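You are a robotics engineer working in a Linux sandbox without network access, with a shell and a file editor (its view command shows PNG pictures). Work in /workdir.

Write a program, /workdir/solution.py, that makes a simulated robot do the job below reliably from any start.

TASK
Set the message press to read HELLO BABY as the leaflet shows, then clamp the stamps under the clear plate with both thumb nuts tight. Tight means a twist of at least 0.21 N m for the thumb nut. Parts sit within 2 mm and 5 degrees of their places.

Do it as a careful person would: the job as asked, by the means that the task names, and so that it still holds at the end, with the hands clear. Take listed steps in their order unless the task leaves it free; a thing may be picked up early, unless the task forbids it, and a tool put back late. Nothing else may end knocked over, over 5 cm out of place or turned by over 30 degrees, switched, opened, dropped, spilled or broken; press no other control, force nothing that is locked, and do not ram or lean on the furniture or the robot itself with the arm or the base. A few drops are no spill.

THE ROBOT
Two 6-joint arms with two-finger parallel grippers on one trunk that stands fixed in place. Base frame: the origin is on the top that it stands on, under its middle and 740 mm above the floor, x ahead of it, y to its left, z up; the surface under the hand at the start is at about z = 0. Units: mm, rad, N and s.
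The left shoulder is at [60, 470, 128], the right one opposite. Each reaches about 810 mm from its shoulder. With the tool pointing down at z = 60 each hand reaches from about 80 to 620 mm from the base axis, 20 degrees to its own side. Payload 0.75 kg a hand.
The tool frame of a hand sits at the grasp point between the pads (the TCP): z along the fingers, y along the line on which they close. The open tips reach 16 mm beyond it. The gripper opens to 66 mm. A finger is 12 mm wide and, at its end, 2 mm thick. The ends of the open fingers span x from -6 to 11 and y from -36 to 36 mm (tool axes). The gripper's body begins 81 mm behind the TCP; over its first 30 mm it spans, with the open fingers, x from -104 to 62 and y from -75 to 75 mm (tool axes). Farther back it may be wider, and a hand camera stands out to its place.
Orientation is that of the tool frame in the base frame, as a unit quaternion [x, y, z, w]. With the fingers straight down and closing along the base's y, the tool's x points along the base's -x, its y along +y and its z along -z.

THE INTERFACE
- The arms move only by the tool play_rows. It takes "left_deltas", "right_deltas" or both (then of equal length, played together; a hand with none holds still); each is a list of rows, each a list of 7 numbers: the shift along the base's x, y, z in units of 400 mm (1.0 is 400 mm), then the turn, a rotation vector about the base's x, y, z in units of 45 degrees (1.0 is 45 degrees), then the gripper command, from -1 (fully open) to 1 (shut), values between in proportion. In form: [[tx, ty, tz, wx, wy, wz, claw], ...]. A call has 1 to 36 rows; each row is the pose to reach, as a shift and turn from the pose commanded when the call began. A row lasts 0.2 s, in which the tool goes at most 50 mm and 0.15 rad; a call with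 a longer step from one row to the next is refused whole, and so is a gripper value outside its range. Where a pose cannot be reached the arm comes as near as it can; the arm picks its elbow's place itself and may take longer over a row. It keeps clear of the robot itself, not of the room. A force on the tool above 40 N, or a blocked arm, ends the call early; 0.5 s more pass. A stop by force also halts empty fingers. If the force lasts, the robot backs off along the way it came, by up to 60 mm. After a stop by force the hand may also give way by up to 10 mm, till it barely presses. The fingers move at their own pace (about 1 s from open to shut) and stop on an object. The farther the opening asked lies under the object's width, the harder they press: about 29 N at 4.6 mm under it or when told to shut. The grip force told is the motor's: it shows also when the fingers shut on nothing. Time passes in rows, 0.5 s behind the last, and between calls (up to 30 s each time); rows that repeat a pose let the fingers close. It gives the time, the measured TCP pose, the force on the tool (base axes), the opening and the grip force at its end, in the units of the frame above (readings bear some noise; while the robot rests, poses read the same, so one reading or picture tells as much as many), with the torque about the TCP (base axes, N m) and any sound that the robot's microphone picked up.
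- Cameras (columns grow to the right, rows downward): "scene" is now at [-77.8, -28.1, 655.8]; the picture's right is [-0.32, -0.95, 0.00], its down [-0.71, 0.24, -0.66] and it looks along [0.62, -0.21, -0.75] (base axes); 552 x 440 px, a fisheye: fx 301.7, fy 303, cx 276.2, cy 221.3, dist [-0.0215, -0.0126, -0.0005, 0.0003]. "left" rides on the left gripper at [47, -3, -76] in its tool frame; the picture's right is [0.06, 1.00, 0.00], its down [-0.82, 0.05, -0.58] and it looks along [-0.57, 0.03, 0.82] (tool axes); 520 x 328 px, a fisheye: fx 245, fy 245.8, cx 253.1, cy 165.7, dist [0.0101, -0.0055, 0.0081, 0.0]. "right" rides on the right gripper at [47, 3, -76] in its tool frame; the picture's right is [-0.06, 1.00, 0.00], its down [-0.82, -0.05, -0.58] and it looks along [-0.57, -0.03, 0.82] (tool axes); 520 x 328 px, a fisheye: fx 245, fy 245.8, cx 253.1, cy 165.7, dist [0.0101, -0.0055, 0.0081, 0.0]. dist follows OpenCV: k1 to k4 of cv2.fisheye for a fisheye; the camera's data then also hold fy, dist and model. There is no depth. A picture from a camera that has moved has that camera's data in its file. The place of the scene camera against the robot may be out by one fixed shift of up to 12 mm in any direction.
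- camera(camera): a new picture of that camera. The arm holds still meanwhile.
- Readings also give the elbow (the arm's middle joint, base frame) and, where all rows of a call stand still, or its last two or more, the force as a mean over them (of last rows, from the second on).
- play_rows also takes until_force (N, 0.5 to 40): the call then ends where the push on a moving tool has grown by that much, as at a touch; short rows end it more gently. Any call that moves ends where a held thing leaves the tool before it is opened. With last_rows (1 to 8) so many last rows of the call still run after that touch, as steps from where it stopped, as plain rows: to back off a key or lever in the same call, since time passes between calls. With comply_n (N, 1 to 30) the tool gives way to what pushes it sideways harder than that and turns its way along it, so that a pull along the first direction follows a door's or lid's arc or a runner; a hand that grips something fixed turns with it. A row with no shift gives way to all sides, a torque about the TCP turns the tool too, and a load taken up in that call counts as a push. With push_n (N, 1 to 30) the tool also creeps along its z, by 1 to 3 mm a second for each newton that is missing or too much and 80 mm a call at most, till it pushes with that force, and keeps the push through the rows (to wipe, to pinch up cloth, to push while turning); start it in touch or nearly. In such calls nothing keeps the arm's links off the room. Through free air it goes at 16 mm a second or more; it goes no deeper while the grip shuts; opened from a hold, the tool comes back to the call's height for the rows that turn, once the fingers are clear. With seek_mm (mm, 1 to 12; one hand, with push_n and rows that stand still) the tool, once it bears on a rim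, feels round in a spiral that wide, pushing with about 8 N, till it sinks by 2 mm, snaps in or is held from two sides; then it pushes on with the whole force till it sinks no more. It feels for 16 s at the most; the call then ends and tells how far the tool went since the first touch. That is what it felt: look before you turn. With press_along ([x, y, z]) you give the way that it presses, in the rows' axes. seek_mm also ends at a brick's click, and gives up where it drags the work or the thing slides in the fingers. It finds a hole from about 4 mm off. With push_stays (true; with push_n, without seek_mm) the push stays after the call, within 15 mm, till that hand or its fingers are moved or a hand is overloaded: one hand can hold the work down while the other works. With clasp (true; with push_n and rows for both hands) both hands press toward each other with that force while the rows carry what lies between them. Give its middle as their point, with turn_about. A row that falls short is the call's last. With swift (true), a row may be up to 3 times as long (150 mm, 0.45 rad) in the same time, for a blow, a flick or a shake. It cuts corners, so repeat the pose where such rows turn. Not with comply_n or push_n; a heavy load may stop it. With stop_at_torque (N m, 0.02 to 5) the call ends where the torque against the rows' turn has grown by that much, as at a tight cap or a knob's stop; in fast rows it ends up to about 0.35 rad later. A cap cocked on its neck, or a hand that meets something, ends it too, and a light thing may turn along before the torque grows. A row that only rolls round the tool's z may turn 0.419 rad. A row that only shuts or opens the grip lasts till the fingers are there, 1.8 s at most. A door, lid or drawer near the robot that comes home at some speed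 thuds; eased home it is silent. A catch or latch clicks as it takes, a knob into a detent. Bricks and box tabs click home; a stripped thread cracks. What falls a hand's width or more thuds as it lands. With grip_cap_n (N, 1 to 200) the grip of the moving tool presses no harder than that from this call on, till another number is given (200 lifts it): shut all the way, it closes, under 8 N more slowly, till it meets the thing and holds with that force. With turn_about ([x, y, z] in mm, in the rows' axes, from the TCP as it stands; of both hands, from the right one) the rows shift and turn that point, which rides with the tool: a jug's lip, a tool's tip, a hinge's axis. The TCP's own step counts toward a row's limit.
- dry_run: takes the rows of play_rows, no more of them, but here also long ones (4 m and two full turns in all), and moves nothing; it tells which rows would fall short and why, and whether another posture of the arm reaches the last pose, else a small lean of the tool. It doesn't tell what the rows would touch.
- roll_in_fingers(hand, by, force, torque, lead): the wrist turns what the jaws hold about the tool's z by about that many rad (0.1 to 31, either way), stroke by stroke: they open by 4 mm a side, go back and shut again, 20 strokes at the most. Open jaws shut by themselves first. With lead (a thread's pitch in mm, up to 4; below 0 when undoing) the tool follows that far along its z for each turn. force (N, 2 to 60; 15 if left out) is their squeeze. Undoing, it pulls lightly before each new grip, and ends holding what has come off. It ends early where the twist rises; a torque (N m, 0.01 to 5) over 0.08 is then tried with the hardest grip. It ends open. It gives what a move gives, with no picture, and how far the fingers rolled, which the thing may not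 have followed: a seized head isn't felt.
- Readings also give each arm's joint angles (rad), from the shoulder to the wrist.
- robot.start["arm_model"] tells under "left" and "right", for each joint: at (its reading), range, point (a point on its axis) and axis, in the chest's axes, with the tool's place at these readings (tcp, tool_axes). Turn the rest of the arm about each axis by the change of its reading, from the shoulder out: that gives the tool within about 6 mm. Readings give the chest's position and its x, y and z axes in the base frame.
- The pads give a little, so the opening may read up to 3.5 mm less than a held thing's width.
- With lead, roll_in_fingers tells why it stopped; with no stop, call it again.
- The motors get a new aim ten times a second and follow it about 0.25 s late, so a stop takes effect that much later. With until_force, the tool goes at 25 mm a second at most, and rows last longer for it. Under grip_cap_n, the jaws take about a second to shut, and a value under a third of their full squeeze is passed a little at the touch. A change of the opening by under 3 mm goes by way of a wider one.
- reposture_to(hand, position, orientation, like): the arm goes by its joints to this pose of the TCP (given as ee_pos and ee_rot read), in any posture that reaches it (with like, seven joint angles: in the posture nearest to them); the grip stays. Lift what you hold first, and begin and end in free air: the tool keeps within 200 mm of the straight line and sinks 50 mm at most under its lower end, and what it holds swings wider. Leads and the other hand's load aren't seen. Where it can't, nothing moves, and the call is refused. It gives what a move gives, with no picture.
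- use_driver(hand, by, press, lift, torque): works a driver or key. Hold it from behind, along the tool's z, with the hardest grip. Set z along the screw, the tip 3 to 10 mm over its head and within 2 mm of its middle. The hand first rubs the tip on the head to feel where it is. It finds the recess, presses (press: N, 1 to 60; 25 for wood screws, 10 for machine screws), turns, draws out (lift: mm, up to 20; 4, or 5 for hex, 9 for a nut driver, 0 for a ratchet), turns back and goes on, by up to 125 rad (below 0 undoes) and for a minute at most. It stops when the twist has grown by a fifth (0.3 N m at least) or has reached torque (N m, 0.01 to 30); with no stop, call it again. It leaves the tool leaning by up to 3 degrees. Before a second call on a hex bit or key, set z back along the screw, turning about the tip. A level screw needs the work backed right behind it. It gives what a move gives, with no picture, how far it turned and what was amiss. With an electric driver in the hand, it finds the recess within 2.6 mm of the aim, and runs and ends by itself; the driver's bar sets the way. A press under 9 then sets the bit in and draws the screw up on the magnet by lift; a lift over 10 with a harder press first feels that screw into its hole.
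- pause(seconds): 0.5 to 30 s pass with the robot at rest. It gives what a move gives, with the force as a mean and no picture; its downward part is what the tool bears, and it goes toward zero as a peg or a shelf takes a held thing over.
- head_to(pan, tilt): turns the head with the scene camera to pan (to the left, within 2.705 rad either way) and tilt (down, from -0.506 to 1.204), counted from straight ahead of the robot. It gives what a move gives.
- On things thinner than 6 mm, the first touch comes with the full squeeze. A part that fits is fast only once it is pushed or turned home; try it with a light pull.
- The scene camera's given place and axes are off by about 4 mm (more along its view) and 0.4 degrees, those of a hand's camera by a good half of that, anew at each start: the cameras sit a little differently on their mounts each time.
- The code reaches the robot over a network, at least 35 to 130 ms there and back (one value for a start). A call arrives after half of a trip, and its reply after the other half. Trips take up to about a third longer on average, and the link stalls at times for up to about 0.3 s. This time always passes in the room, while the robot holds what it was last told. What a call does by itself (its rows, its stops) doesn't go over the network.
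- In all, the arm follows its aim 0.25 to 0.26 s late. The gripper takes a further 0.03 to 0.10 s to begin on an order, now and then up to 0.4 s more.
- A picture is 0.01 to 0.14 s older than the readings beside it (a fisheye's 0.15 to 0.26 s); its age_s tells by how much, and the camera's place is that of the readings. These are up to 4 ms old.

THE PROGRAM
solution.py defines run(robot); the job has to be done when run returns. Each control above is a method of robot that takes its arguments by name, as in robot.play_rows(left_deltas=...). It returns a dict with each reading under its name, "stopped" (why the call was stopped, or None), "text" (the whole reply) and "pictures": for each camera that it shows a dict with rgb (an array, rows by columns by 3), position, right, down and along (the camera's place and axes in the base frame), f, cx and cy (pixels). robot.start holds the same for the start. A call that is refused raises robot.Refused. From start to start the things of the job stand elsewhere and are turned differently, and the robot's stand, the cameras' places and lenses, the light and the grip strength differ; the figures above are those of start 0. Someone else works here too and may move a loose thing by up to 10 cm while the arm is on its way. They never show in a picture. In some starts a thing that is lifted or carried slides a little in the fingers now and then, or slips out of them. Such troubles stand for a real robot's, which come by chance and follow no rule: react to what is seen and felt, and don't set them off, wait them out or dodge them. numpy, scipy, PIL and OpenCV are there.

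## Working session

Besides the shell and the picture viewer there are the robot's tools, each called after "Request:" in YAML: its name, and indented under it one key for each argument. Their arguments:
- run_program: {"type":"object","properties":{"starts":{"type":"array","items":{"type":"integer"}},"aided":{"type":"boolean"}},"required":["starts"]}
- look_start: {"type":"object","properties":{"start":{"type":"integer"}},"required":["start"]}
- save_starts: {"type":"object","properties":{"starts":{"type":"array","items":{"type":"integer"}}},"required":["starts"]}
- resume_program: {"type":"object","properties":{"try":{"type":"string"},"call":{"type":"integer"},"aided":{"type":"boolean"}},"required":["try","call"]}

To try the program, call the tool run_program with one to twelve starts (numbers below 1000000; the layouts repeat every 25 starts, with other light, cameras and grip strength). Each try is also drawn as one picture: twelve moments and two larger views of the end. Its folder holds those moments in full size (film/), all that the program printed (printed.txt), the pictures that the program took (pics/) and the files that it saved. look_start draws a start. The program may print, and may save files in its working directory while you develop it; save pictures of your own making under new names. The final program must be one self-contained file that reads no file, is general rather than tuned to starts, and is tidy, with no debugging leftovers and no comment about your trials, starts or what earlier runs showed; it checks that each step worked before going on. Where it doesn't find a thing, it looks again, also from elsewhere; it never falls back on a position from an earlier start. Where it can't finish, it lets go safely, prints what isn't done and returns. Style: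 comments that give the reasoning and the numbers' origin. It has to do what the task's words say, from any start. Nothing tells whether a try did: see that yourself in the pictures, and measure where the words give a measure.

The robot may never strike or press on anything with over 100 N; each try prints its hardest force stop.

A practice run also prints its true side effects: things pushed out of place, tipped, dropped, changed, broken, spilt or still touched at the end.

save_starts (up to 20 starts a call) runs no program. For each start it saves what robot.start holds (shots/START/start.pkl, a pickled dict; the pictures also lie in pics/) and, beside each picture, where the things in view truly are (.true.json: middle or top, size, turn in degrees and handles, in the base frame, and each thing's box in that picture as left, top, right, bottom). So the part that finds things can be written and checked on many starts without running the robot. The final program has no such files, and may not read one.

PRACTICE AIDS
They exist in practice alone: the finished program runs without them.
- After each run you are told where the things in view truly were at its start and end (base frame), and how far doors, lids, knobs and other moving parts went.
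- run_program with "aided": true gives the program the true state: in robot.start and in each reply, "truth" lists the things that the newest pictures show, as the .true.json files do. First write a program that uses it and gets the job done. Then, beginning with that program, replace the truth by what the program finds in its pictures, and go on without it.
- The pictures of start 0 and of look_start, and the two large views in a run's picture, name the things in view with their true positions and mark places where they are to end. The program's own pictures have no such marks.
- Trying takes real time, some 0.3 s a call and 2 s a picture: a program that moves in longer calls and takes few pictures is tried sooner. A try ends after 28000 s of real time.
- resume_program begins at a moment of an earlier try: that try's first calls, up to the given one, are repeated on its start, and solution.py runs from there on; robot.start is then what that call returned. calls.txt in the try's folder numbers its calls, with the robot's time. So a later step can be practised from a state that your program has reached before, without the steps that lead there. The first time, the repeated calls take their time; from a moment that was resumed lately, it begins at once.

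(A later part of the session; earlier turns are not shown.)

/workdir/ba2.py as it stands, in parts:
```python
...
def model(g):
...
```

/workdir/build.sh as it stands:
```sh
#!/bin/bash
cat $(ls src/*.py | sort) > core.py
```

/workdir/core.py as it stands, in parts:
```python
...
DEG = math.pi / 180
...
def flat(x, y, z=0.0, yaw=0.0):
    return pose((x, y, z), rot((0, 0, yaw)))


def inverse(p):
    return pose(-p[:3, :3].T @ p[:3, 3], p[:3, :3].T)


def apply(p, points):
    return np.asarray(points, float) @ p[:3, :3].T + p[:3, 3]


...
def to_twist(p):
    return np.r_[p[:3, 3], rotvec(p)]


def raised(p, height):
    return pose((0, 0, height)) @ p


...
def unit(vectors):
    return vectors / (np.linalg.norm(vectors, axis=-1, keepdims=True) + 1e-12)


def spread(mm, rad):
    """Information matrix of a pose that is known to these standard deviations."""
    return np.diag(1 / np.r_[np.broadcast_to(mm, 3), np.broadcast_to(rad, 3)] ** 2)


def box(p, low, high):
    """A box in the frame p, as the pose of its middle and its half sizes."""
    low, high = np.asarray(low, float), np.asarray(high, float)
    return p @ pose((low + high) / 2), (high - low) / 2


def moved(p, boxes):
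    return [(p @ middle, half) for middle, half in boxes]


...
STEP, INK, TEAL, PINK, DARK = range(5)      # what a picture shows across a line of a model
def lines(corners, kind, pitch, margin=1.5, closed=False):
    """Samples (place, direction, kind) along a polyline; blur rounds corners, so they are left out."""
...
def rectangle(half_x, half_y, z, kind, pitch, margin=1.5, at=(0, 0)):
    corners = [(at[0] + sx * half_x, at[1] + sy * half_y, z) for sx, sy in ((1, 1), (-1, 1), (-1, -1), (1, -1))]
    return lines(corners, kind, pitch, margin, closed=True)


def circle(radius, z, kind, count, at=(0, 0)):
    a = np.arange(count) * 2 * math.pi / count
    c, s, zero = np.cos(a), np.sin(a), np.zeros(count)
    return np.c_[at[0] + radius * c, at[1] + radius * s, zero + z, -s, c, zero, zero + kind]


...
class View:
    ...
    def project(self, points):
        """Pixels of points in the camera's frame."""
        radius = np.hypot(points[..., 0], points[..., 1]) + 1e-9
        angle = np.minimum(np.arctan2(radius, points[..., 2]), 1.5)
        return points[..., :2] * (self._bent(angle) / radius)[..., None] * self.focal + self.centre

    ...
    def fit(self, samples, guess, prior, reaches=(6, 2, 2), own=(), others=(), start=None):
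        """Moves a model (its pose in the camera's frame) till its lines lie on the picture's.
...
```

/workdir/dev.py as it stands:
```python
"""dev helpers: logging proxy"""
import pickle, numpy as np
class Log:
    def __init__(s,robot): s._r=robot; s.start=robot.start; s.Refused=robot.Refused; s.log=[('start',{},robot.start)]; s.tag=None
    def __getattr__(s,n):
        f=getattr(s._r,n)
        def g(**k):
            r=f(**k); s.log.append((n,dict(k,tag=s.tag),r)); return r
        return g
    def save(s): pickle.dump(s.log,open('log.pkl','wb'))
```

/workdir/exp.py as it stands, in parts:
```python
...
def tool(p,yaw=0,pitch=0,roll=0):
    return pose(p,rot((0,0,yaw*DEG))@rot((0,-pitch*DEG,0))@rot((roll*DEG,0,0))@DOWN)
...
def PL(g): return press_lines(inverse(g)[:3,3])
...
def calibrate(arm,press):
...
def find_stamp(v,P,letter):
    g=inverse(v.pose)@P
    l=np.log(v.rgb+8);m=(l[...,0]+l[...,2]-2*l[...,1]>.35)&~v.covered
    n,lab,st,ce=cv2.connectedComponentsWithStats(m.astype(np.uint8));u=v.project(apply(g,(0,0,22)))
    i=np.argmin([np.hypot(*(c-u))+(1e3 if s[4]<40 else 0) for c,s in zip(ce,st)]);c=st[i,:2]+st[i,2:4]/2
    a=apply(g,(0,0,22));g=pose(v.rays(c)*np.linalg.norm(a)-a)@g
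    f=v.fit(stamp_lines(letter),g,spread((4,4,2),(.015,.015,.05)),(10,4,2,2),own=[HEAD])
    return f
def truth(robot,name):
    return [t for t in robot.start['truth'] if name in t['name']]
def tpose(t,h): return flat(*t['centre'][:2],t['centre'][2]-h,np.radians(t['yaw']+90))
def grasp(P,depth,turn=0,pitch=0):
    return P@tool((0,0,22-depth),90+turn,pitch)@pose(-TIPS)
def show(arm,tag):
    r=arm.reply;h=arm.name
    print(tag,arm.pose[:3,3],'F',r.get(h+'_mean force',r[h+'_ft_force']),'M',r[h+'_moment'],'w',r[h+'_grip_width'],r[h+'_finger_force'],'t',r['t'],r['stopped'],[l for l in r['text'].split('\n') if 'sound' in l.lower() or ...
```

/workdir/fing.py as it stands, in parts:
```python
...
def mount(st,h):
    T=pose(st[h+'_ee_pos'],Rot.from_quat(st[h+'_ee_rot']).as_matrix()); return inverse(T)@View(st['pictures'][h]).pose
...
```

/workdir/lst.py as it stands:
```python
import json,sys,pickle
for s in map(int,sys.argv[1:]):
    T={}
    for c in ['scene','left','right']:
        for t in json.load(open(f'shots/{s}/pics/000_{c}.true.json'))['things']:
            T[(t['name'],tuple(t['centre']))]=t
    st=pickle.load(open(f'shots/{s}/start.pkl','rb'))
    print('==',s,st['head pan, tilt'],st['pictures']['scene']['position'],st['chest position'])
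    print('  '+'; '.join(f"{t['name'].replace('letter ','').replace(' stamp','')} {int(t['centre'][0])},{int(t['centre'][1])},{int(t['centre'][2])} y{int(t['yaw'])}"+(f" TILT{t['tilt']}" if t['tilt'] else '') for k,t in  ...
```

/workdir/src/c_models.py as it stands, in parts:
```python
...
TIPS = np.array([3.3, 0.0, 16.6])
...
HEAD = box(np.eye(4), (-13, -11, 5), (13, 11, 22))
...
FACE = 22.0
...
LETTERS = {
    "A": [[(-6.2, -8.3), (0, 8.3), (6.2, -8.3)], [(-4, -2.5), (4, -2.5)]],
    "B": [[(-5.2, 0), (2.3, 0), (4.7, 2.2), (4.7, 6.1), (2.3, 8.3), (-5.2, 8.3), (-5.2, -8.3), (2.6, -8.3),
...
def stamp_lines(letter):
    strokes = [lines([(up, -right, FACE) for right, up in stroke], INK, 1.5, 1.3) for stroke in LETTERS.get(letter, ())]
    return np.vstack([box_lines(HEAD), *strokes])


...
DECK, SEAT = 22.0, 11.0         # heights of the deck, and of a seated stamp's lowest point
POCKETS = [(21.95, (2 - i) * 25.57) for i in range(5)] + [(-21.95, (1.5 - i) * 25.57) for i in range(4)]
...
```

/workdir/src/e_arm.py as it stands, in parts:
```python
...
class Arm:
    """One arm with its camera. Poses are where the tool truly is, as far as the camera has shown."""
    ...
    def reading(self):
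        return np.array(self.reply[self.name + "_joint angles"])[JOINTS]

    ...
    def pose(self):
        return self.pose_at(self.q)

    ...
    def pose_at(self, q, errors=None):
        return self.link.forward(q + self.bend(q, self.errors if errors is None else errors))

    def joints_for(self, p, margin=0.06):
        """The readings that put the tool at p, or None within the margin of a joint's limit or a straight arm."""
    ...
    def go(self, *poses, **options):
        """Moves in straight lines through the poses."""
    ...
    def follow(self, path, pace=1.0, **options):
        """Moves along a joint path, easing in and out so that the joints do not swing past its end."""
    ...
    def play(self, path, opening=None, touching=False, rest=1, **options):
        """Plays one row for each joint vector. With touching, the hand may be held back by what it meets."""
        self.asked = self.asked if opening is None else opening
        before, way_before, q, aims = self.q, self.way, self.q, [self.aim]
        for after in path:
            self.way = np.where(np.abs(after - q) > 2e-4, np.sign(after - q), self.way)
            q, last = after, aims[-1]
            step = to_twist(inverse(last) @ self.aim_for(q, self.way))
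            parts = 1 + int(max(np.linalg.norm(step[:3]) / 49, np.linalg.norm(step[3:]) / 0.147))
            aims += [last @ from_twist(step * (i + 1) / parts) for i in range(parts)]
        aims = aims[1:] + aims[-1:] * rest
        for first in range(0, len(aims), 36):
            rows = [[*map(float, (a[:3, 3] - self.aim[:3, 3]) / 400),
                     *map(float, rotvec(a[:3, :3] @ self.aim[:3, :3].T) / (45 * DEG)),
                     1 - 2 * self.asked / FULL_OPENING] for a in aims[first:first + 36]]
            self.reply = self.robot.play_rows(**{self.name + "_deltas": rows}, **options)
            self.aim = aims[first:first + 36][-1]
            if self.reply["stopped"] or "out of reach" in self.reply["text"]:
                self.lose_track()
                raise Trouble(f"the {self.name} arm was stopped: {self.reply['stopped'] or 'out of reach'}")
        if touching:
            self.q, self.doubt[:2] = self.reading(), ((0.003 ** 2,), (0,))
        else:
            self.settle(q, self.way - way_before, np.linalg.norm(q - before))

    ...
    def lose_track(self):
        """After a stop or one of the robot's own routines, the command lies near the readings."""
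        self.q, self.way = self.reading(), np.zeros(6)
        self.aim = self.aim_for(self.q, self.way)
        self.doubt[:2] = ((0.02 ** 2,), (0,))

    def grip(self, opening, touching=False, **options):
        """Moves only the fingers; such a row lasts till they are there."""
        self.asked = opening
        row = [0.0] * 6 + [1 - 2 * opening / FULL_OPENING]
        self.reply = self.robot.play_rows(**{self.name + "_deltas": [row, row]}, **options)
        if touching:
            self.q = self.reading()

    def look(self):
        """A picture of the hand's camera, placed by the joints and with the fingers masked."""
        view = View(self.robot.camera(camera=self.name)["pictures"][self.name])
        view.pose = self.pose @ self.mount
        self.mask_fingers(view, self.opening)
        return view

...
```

View /workdir/v/a.png

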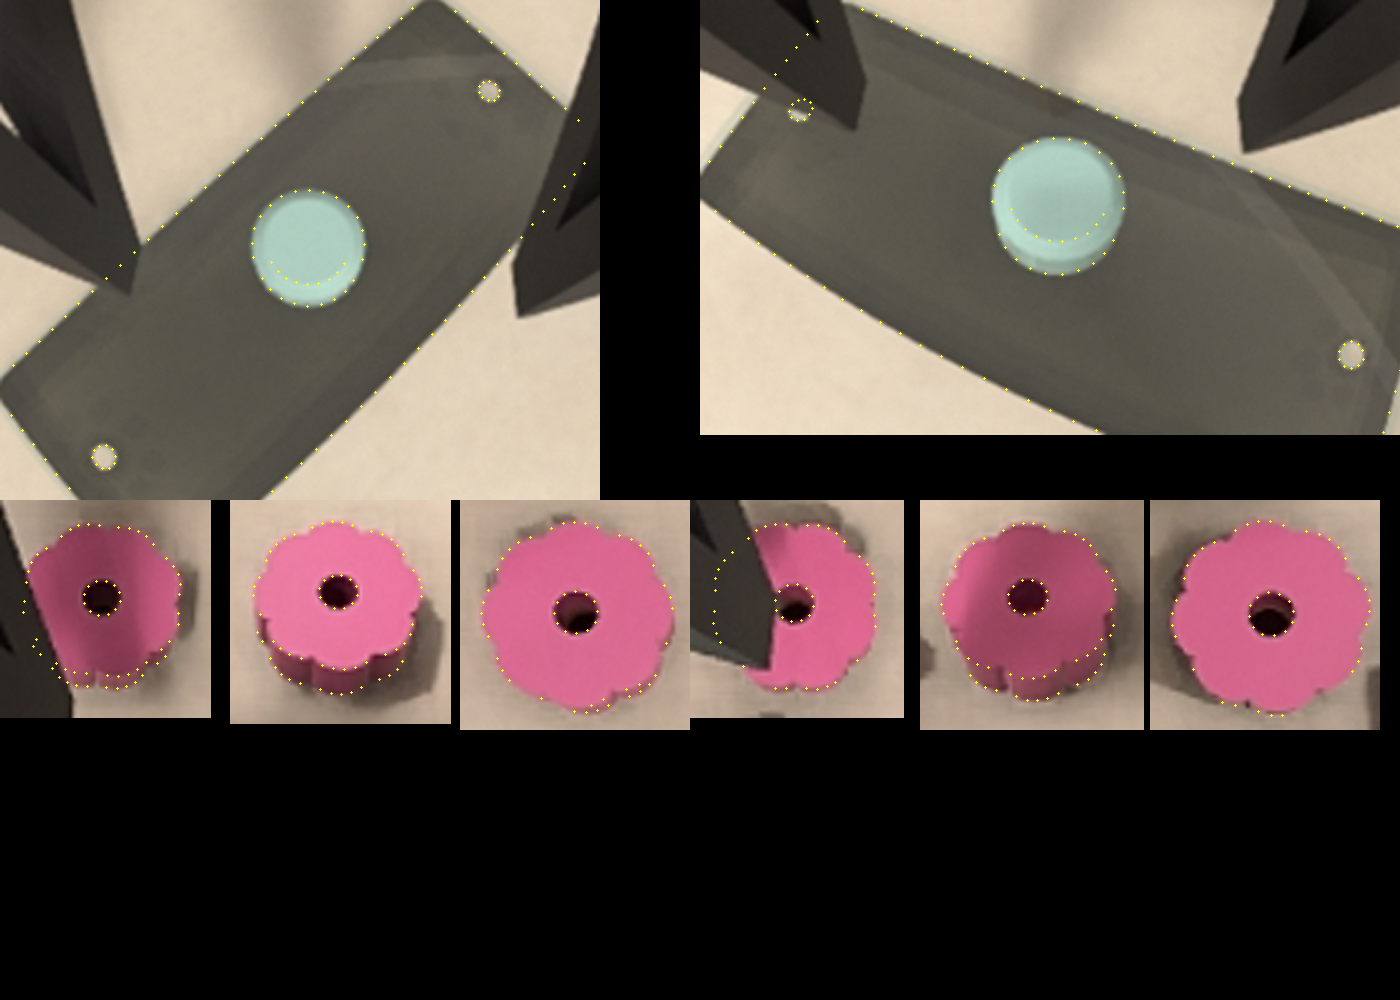

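```bash
cd /workdir; python3 - <<'E'
s=open('src/c_models.py').read()
s=s.replace('[(-4, -2.5), (4, -2.5)]','[(-4.2, -3.1), (4.2, -3.1)]')
s=s.replace("lines([(up, -right, FACE) for right, up in stroke]","lines([(0.985 * up, -0.985 * right, FACE) for right, up in stroke]")
s+='''

def facing(samples, eye):
    """Which samples of a level outline lie on its side toward the eye."""
    rays = eye - samples[:, :3]
    return rays[:, 0] * samples[:, 4] > rays[:, 1] * samples[:, 3]


# The plate's frame lies under its middle, with y along it as on the press.
STUDS = [(0, 84), (0, -84)]
KNOB = box(np.eye(4), (-12, -12, 21.5), (12, 12, 35))
SHEET = box(np.eye(4), (-39, -99, 0), (39, 99, 4))


def plate_lines(eye):
    upper, lower = circle(13.7, 33.5, TEAL, 28), circle(13.7, 21.7, TEAL, 28)
    holes = [circle(3.6, 1.7, STEP, 10, at) for at in STUDS]
    return np.vstack([rectangle(39.2, 99, 1, STEP, 6, 8), upper[~facing(upper, eye)], lower[facing(lower, eye)], *holes])


# A nut is a disc with eight lobes, one of them along x, on a narrower hub.
NUT = box(np.eye(4), (-12, -12, 0), (12, 12, 15))


def nut_lines(eye):
    def ring(z, kind):
        angles = (np.arange(8)[:, None] * 45 + (-15, -7, 0, 7, 15)).ravel() * DEG + np.array([[0], [0.01]])
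        radii = 12.9 + 1.1 * np.abs(np.cos(4 * angles))
        at, ahead = np.stack([radii * np.cos(angles), radii * np.sin(angles), np.full(angles.shape, z)], axis=-1)
        return np.c_[at, unit(ahead - at), np.full(len(at), kind)]

    near = facing(ring(15, PINK), eye)
    return np.vstack([ring(15, PINK)[~near], ring(15, STEP)[near], ring(4.9, PINK)[near], circle(3.16, 15, DARK, 12)])
'''
open('src/c_models.py','w').write(s)
s=open('src/e_arm.py').read()
s=s.replace('''        if touching:
            self.q, self.doubt[:2] = self.reading(), ((0.003 ** 2,), (0,))
        else:''','''        if touching:
            self.q = q
        else:''').replace('''def grip(self, opening, touching=False, **options):''','''def grip(self, opening, **options):''').replace('''        if touching:
            self.q = self.reading()
''','')
open('src/e_arm.py','w').write(s)
s=open('dev.py').read()
s=s.replace("import pickle,","import time, pickle,").replace("r=f(**k); s.log.append((n,dict(k,tag=s.tag),r))","t=time.time(); r=f(**k); s.log.append((n,dict(k,tag=s.tag,wall=(t,time.time())),r))")
open('dev.py','w').write(s)
E
./build.sh
cat > solution.py <<'E'
import os; os.environ['OMP_NUM_THREADS']=os.environ['OPENBLAS_NUM_THREADS']='1'
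import sys; sys.path.insert(0,'/workdir')
from exp import *
M=[1,1,1,1e3,1e3,1e3]
def swing(arm,T,**k): arm.follow([arm.q+(arm.joints_for(T)-arm.q)*s for s in np.linspace(0,1,20)],**k)
def best_turn(arm,fs,turns):
    return min(turns,key=lambda k:max(abs((arm.joints_for(f(k)) if arm.joints_for(f(k)) is not None else np.full(6,9))[5]) for f in fs))
def fitpress(arm,v,Pr,oth=()):
    g=inverse(v.pose)@Pr;f=v.fit(PL(g),g,spread(2,.008),others=oth);return v.pose@f.pose,f
def insert(arm,t,letter,press,slot,trials):
    P=tpose(t,11)
    turn=best_turn(arm,[lambda k:grasp(P,9,k),lambda k:grasp(press,9,k)],(0,180))
    G=grasp(P,9,turn);swing(arm,raised(G,110));arm.go(raised(G,25),opening=44)
    v=arm.look();f=find_stamp(v,P,letter);print('stamp',f.quality,f.count,to_twist(inverse(P)@v.pose@f.pose));P=v.pose@f.pose
    G=grasp(P,8,turn);arm.go(G);arm.grip(0);arm.go(raised(G,60))
    H0=H=inverse(G)@P
    def inhand(v):
        f=v.fit(stamp_lines(letter),inverse(arm.mount)@H0,spread((.7,2,2),(.04,.015,.015)),own=[HEAD]);return arm.mount@f.pose
    H=inhand(arm.look());print('inhand',to_twist(inverse(H0)@H)*M)
    seat=lambda Pr:Pr@flat(*POCKETS[slot],SEAT)
    swing(arm,raised(seat(press)@inverse(H),70));Pr=press
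    def measure(tag):
        v=arm.look();H=inhand(v);Pr,f=fitpress(arm,v,press,moved(inverse(arm.mount)@H,[HEAD]))
        e=to_twist(inverse(seat(Pr))@arm.pose@H);print('  ',tag,round(f.quality,2),e*M,to_twist(inverse(H0)@H)[:3]);return H,Pr,e
    arm.go(raised(seat(Pr)@inverse(H),20));H,Pr,e=measure('high')
    rs=np.random.default_rng(slot)
    for k in range(trials):
        miss=pose((*(rs.uniform(-1.3,1.3,2)*(k<trials-1)),0));T=seat(Pr)@miss@inverse(H)
        arm.go(raised(T,9));H,Pr,e=measure('hover %s'%miss[:2,3]);T=seat(Pr)@miss@inverse(H)
        arm.go(raised(T,2.5),touching=True);z=arm.pose_at(arm.reading())[2,3]-T[2,3]
        _,_,e=measure('down z %.1f F %s'%(z,arm.reply[arm.name+'_ft_force']))
        if e[2]>4.3:
            a=np.arange(1,25)*math.pi/4
            arm.play([arm.joints_for(pose((r*math.cos(x),r*math.sin(x),2.5))@T) for x,r in zip(a,a/a[-1]*2.5)]+[arm.joints_for(raised(T,2.5))],touching=True)
            z=arm.pose_at(arm.reading())[2,3]-T[2,3];_,_,e=measure('spiral z %.1f F %s'%(z,arm.reply[arm.name+'_ft_force']))
        if k<trials-1: arm.go(raised(T,10),touching=True)
    arm.go(raised(T,0),touching=True);measure('seat');arm.grip(33);arm.go(raised(arm.pose,40));arm.look();arm.go(raised(arm.pose,70))
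def fit_thing(v,P,model,H,test,prior):
    g=inverse(v.pose)@P;l=np.log(v.rgb+8);m=test(l)&~v.covered
    n,lab,st,ce=cv2.connectedComponentsWithStats(m.astype(np.uint8));a=apply(g,(0,0,H-5));u=v.project(a)
    i=np.argmin([np.hypot(*(c-u))+(1e3 if s[4]<200 else 0) for c,s in zip(ce,st)]);r=v.rays(ce[i])
    g=pose(r*np.linalg.norm(a)-a)@g;f=v.fit(model(inverse(g)[:3,3]),g,prior,(10,4,2,2));print('thing',f.quality,to_twist(inverse(P)@v.pose@f.pose)*M);return v.pose@f.pose
def plate(arm,t,press):
    P=flat(*t['centre'][:2],0,np.radians(t['yaw']+90));gr=lambda P,k:P@tool((0,0,23),k)@pose(-TIPS)
    k0,k1=min([(a,b) for a in(0,180) for b in(0,180)],key=lambda k:max(abs(arm.joints_for(gr(P,k[0]))[5]) if arm.joints_for(gr(P,k[0])) is not None else 9,abs(arm.joints_for(gr(press,k[1]))[5]) if arm.joints_for(gr(press,k[1])) is not None else 9))
    swing(arm,raised(gr(P,k0),100));arm.go(raised(gr(P,k0),30),opening=46)
    P=fit_thing(arm.look(),P,plate_lines,35,lambda l:l[...,1]-l[...,0]>.08,spread(3,(.015,.015,.04)))
    G=gr(P,k0);arm.go(G);arm.grip(0);show(arm,'knob');arm.look();arm.go(raised(G,20),pace=.3);arm.look();arm.go(raised(G,80));arm.look()
    H=inverse(G)@P;seat=lambda Pr:Pr@flat(0,0,33,(k1-k0)*DEG)
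    swing(arm,raised(seat(press)@inverse(H),60),pace=.6);Pr=press
    for h in(35,20,18):
        arm.go(raised(seat(Pr)@inverse(H),h));v=arm.look();g=inverse(arm.mount)@H
        f=v.fit(plate_lines(inverse(g)[:3,3]),g,spread(1,.02));H=arm.mount@f.pose;Pr,f2=fitpress(arm,v,press,moved(f.pose,[KNOB]))
        print(h,f.quality,to_twist(inverse(g)@f.pose)*M,f2.quality,to_twist(inverse(seat(Pr))@arm.pose@H)*M)
    for h in(12,5,-1):
        T=raised(seat(Pr)@inverse(H),h);arm.go(T,touching=True);show(arm,'plate %d %.1f'%(h,arm.pose_at(arm.reading())[2,3]-T[2,3]));arm.look()
    arm.grip(42);arm.go(raised(arm.pose,40));arm.look();arm.go(raised(arm.pose,70));arm.look()
def nut(arm,t,press,stud):
    P=flat(*t['centre'][:2],0,np.radians(t['yaw']));gr=lambda P,k:P@tool((0,0,6),k)@pose(-TIPS)
    k0=best_turn(arm,[lambda k:gr(P,k)],range(0,360,45))
    swing(arm,raised(gr(P,k0),100));arm.go(raised(gr(P,k0),30),opening=46)
    P=fit_thing(arm.look(),P,nut_lines,15,lambda l:l[...,0]-l[...,1]>.4,spread(3,(.015,.015,.08)))
    G=gr(P,k0);arm.go(G);arm.grip(0);show(arm,'nut');arm.go(raised(G,100));H=inverse(G)@P
    def inhand(v):
        g=inverse(arm.mount)@H;f=v.fit(nut_lines(inverse(g)[:3,3]),g,spread(1.5,(.04,.04,.1)));print(' inhand',f.quality,to_twist(inverse(g)@f.pose)*M);return arm.mount@f.pose
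    H=inhand(arm.look())
    top=lambda Pr:Pr@flat(*STUDS[stud],49)@tool((0,0,0),90)@pose(axes=H[:3,:3])@inverse(H)
    swing(arm,raised(top(press),60));Pr=press
    for h in(25,6):
        arm.go(raised(top(Pr),h));v=arm.look();H=inhand(v);Pr,f=fitpress(arm,v,press,moved(inverse(arm.mount)@H,[NUT]));print(h,f.quality,to_twist(inverse(press)@Pr)*M,apply(inverse(Pr)@arm.pose@H,(0,0,0)))
    for h in(0,-3,-6):
        T=raised(top(Pr),h);arm.go(T,touching=True);show(arm,'nut %d %.1f'%(h,arm.pose_at(arm.reading())[2,3]-T[2,3]));arm.look()
    for i in range(4):
        r=arm.robot.roll_in_fingers(hand=arm.name,by=(7,31,31,31)[i],force=15,torque=.3,lead=1.0);arm.reply=r;arm.lose_track()
        print('\n'.join(l for l in r['text'].split('\n') if not l.startswith(('left','chest','head'))));show(arm,'roll');arm.look()
        if 'twist' in r['text'] and i>0 and 'rose' in r['text']: break
    arm.go(raised(arm.pose,50));arm.look()
def run(robot):
    R=Log(robot)
    try:
        A={h:Arm(R,h) for h in('left','right')};P0=tpose(truth(robot,'press frame')[0],28)
        A['left'].go(tool((330,380,200),20));arm=A['right'];press=calibrate(arm,P0)
        insert(arm,truth(robot,'letter h')[0],'H',press,2,7)
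        arm.go(tool((330,-380,200),-20));arm=A['left'];press2=calibrate(arm,P0)
        insert(arm,[t for t in truth(robot,'letter b') if t['centre'][1]>0][0],'B',press2,5,7)
        plate(arm,truth(robot,'clamp plate')[0],press2);swing(arm,tool((330,380,200),20))
        nut(A['right'],max(truth(robot,'thumb nut'),key=lambda t:t['centre'][0]),press,1)
    finally: R.save()
E
python3 -c "import solution"; python3 lst.py 3
```

```text
== 3 [-0.115, 0.883] [-75.8  -9.8 653.1] [-0.0, 0.1, 128.0]
  clamp plate 451,362,18 y121; a 61,302,11 y-178; b 334,189,11 y134; b 420,-216,11 y134; e 420,71,11 y131; f 208,207,15 y-90; h 424,-121,11 y-29; l 224,-371,11 y-122; l 365,52,11 y-81; o 86,134,11 y86; r 262,-167,15 y-90; v 208,-215,15 y-90; y 244,166,11 y-4 TILT90; press frame 245,20,28 y-90; thumb nut 80,-174,8 y144; thumb nut 311,-299,8 y5
```

Request:
run_program:
  starts: [3,28]
  aided: true

```text
start 3: the program ran to its end; ended at 272 s after 193 calls; force stops 0; side effects: none; picture: runs/008_start3/film.png
truly, at the start (base frame, mm): letter b stamp middle [334.0, 189.0, 11.0], turned 134.0 degrees; letter o stamp middle [86.0, 134.0, 11.0], turned 86.0 degrees; letter y stamp middle [244.0, 166.0, 11.0], turned -4.0 degrees; letter l stamp middle [365.0, 52.0, 11.0], turned -81.0 degrees; letter a stamp middle [61.0, 302.0, 11.0], turned -178.0 degrees; letter e stamp middle [420.0, 71.0, 11.0], turned 131.0 degrees; letter l stamp middle [224.0, -371.0, 11.0], turned -122.0 degrees; letter h stamp middle [424.0, -121.0, 11.0], turned -29.0 degrees; letter b stamp middle [420.0, -216.0, 11.0], turned 134.0 degrees; clamp plate middle [451.0, 362.0, 18.0], turned 121.0 degrees; thumb nut middle [80.0, -174.0, 8.0], turned 144.0 degrees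; thumb nut middle [311.0, -299.0, 8.0], turned 5.0 degrees; letter f stamp middle [208.0, 207.0, 15.0], turned -90.0 degrees; press frame middle [245.0, 20.0, 28.0], turned -90.0 degrees; letter r stamp middle [262.0, -167.0, 15.0], turned -90.0 degrees; letter v stamp middle [208.0, -215.0, 15.0], turned -90.0 degrees
truly, at the end (base frame, mm): letter b stamp middle [223.0, 58.0, 22.0], turned -90.0 degrees; letter o stamp middle [86.0, 134.0, 11.0], turned 86.0 degrees; letter y stamp middle [244.0, 166.0, 11.0], turned -4.0 degrees; letter l stamp middle [365.0, 52.0, 11.0], turned -81.0 degrees; letter a stamp middle [61.0, 302.0, 11.0], turned -178.0 degrees; letter e stamp middle [420.0, 71.0, 11.0], turned 131.0 degrees; letter l stamp middle [224.0, -371.0, 11.0], turned -122.0 degrees; letter h stamp middle [266.0, 20.0, 22.0], turned -90.0 degrees; letter b stamp middle [420.0, -216.0, 11.0], turned 134.0 degrees; clamp plate middle [245.0, 19.0, 51.0], turned 90.0 degrees; thumb nut middle [80.0, -174.0, 8.0], turned 144.0 degrees; thumb nut middle [306.0, -292.0, 8.0], turned 10.0 degrees; press frame middle [245.0, 20.0, 28.0], turned -90.0 degrees; letter r stamp middle [262.0, -167.0, 15.0], turned -90.0 degrees; letter v stamp middle [208.0, -215.0, 15.0], turned -90.0 degrees; letter f stamp middle [208.0, 207.0, 15.0], turned -90.0 degrees
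59 -58.46  70.68] F [0.5, 1.2, 2.7] M [-0.1, -0.04, -0.08] w 0.1 23.6 t 257.4 None []
nut -3 -0.4 [244.59 -58.46  67.68] F [0.9, 3.0, 2.4] M [-0.09, -0.07, -0.08] w 0.1 23.8 t 258.8 None []
nut -6 0.2 [244.59 -58.46  64.68] F [-0.2, 1.6, 5.2] M [-0.11, 0.01, -0.09] w 0.1 23.5 t 260.2 None []
t: 262.5
right_ee_pos: [247.0, -58.2, 63.1]
right_ee_rot: [0.729, -0.684, 0.027, -0.011]
right_ft_force: [0.5, 3.1, 2.7]
right_mean force: [0.53, 3.28, 4.22]
right_moment: [-0.04, 0.03, -0.11]
right_grip_width: 0.1
right_finger_force: 23.3
right_joint angles: [1.169, 0.414, 0.0, 1.553, -0.063, 1.175, -0.44]
right_elbow: [128.3, -313.1, 377.2]
fingers rolled: 0.0
strokes: 0
stopped: the jaws are shut, and hold nothing
roll [244.45 -58.58  65.3 ] F [0.53, 3.28, 4.22] M [-0.04, 0.03, -0.11] w 0.1 23.3 t 262.5 the jaws are shut, and hold nothing []
t: 264.8
right_ee_pos: [247.0, -58.3, 63.1]
right_ee_rot: [0.729, -0.684, 0.027, -0.011]
right_ft_force: [0.7, 3.5, 3.2]
right_mean force: [0.51, 3.41, 3.24]
right_moment: [-0.04, -0.01, -0.05]
right_grip_width: 0.1
right_finger_force: 23.8
right_joint angles: [1.169, 0.414, 0.0, 1.553, -0.063, 1.173, -0.44]
right_elbow: [128.3, -313.1, 377.2]
fingers rolled: 0.0
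strokes: 0
stopped: the jaws are shut, and hold nothing
roll [244.62 -58.22  65.3 ] F [0.51, 3.41, 3.24] M [-0.04, -0.01, -0.05] w 0.1 23.8 t 264.8 the jaws are shut, and hold nothing []
t: 267.1
right_ee_pos: [247.0, -58.3, 63.1]
right_ee_rot: [0.729, -0.684, 0.027, -0.011]
right_ft_force: [0.8, 2.4, 2.7]
right_mean force: [0.46, 3.15, 3.27]
right_moment: [-0.07, 0.0, -0.07]
right_grip_width: 0.1
right_finger_force: 23.6
right_joint angles: [1.169, 0.414, 0.0, 1.555, -0.063, 1.173, -0.44]
right_elbow: [128.3, -313.1, 377.2]
fingers rolled: 0.0
strokes: 0
stopped: the jaws are shut, and hold nothing
roll [244.36 -58.79  64.74] F [0.46, 3.15, 3.27] M [-0.07, 0.0, -0.07] w 0.1 23.6 t 267.1 the jaws are shut, and hold nothing []
t: 269.4
right_ee_pos: [247.0, -58.3, 63.1]
right_ee_rot: [0.729, -0.684, 0.027, -0.011]
right_ft_force: [-0.1, 3.1, 3.4]
right_mean force: [0.42, 2.96, 3.17]
right_moment: [-0.03, -0.03, -0.06]
right_grip_width: 0.1
right_finger_force: 24.0
right_joint angles: [1.169, 0.414, 0.0, 1.555, -0.063, 1.173, -0.44]
right_elbow: [128.3, -313.1, 377.2]
fingers rolled: 0.0
strokes: 0
stopped: the jaws are shut, and hold nothing
roll [244.36 -58.79  64.74] F [0.42, 2.96, 3.17] M [-0.03, -0.03, -0.06] w 0.1 24.0 t 269.4 the jaws are shut, and hold nothing []

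start 28: the program crashed; ended at 512 s after 187 calls; force stops 0; side effects: mp plate is still touched; picture: runs/008_start28/film.png
truly, at the start (base frame, mm): letter b stamp middle [334.0, 188.0, 11.0], turned 134.0 degrees; letter o stamp middle [86.0, 134.0, 11.0], turned 86.0 degrees; letter y stamp middle [244.0, 166.0, 11.0], turned -4.0 degrees; letter l stamp middle [365.0, 52.0, 11.0], turned -81.0 degrees; letter a stamp middle [61.0, 302.0, 11.0], turned -178.0 degrees; letter e stamp middle [420.0, 71.0, 11.0], turned 131.0 degrees; letter l stamp middle [224.0, -371.0, 11.0], turned -122.0 degrees; letter h stamp middle [423.0, -121.0, 11.0], turned -29.0 degrees; letter b stamp middle [420.0, -216.0, 11.0], turned 134.0 degrees; clamp plate middle [451.0, 362.0, 18.0], turned 121.0 degrees; thumb nut middle [80.0, -174.0, 8.0], turned 144.0 degrees; thumb nut middle [311.0, -299.0, 8.0], turned 5.0 degrees; press frame middle [245.0, 20.0, 28.0], turned -90.0 degrees; letter r stamp middle [262.0, -167.0, 15.0], turned -90.0 degrees; letter v stamp middle [208.0, -215.0, 15.0], turned -90.0 degrees; letter f stamp middle [208.0, 207.0, 15.0], turned -90.0 degrees
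truly, at the end (base frame, mm): letter b stamp middle [223.0, 57.0, 22.0], turned -90.0 degrees; letter o stamp middle [86.0, 134.0, 11.0], turned 86.0 degrees; letter y stamp middle [244.0, 166.0, 11.0], turned -4.0 degrees; letter l stamp middle [365.0, 52.0, 11.0], turned -81.0 degrees; letter a stamp middle [61.0, 302.0, 11.0], turned -178.0 degrees; letter e stamp middle [420.0, 71.0, 11.0], turned 131.0 degrees; letter l stamp middle [224.0, -371.0, 11.0], turned -122.0 degrees; letter h stamp middle [268.0, 19.0, 22.0], turned -90.0 degrees; clamp plate middle [247.0, 19.0, 52.0], turned 90.0 degrees; thumb nut middle [80.0, -174.0, 8.0], turned 144.0 degrees; thumb nut middle [246.0, -65.0, 52.0], turned -155.0 degrees; press frame middle [246.0, 19.0, 28.0], turned -90.0 degrees; letter r stamp middle [262.0, -167.0, 15.0], turned -90.0 degrees; letter v stamp middle [208.0, -215.0, 15.0], turned -90.0 degrees; letter f stamp middle [208.0, 207.0, 15.0], turned -90.0 degrees; leaflet middle [574.0, -76.0, 133.0], turned -91.0 degrees
t_moment: [0.1, -0.03, 0.01]
right_grip_width: 65.6
right_finger_force: 0.1
right_joint angles: [1.157, 0.433, 0.0, 1.559, -0.044, 1.159, 3.054]
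right_elbow: [131.5, -303.9, 375.8]
fingers rolled: 3.194
strokes: 5
roll [246.91 -60.58  55.57] F [-1.54, -0.56, 1.77] M [0.1, -0.03, 0.01] w 65.6 0.1 t 305.1 None []
t: 376.1
right_ee_pos: [251.1, -59.5, 53.2]
right_ee_rot: [0.809, 0.587, -0.001, 0.023]
right_ft_force: [-1.7, -2.7, 0.8]
right_mean force: [-2.2, -2.84, 1.27]
right_moment: [0.08, -0.03, 0.08]
right_grip_width: 65.6
right_finger_force: 0.1
right_joint angles: [1.152, 0.445, 0.0, 1.541, -0.042, 1.18, 3.054]
right_elbow: [137.5, -299.8, 372.7]
fingers rolled: 0.052
strokes: 3
roll [248.9  -60.7   55.13] F [-2.2, -2.84, 1.27] M [0.08, -0.03, 0.08] w 65.6 0.1 t 376.1 None []
t: 439.2
right_ee_pos: [246.2, -54.2, 53.8]
right_ee_rot: [0.625, 0.78, -0.013, 0.023]
right_ft_force: [-2.0, -3.1, -0.3]
right_mean force: [-2.47, -3.87, 0.7]
right_moment: [-0.05, 0.08, 0.05]
right_grip_width: 65.6
right_finger_force: 0.0
right_joint angles: [1.166, 0.461, 0.0, 1.511, -0.04, 1.208, 2.531]
right_elbow: [131.4, -296.7, 372.5]
fingers rolled: 0.052
strokes: 3
roll [243.93 -55.37  56.18] F [-2.47, -3.87, 0.7] M [-0.05, 0.08, 0.05] w 65.6 0.0 t 439.2 None []
t: 511.8
right_ee_pos: [247.2, -52.6, 53.5]
right_ee_rot: [0.812, 0.583, -0.014, 0.018]
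right_ft_force: [-1.7, -0.5, 3.3]
right_mean force: [-2.33, -0.51, 2.89]
right_moment: [0.08, 0.0, -0.05]
right_grip_width: 65.6
right_finger_force: 0.0
right_joint angles: [1.157, 0.469, 0.0, 1.496, -0.017, 1.218, 3.06]
right_elbow: [135.4, -297.1, 369.4]
fingers rolled: 0.052
strokes: 3
roll [244.67 -53.2   56.81] F [-2.33, -0.51, 2.89] M [0.08, 0.0, -0.05] w 65.6 0.0 t 511.8 None []
Traceback (most recent call last):
  File "solution.py", line 87, in run
    nut(A['right'],max(truth(robot,'thumb nut'),key=lambda t:t['centre'][0]),press,1)
    ~~~^^^^^^^^^^^^^^^^^^^^^^^^^^^^^^^^^^^^^^^^^^^^^^^^^^^^^^^^^^^^^^^^^^^^^^^^^^^^^^
  File "solution.py", line 77, in nut
    arm.go(raised(arm.pose,50));arm.look()
    ~~~~~~^^^^^^^^^^^^^^^^^^^^^
  File "/workdir/core.py", line 550, in go
    raise Trouble(f"the {self.name} arm does not reach {np.round(p[:3, 3])}")
core.Trouble: the right arm does not reach [245. -53. 107.]
```

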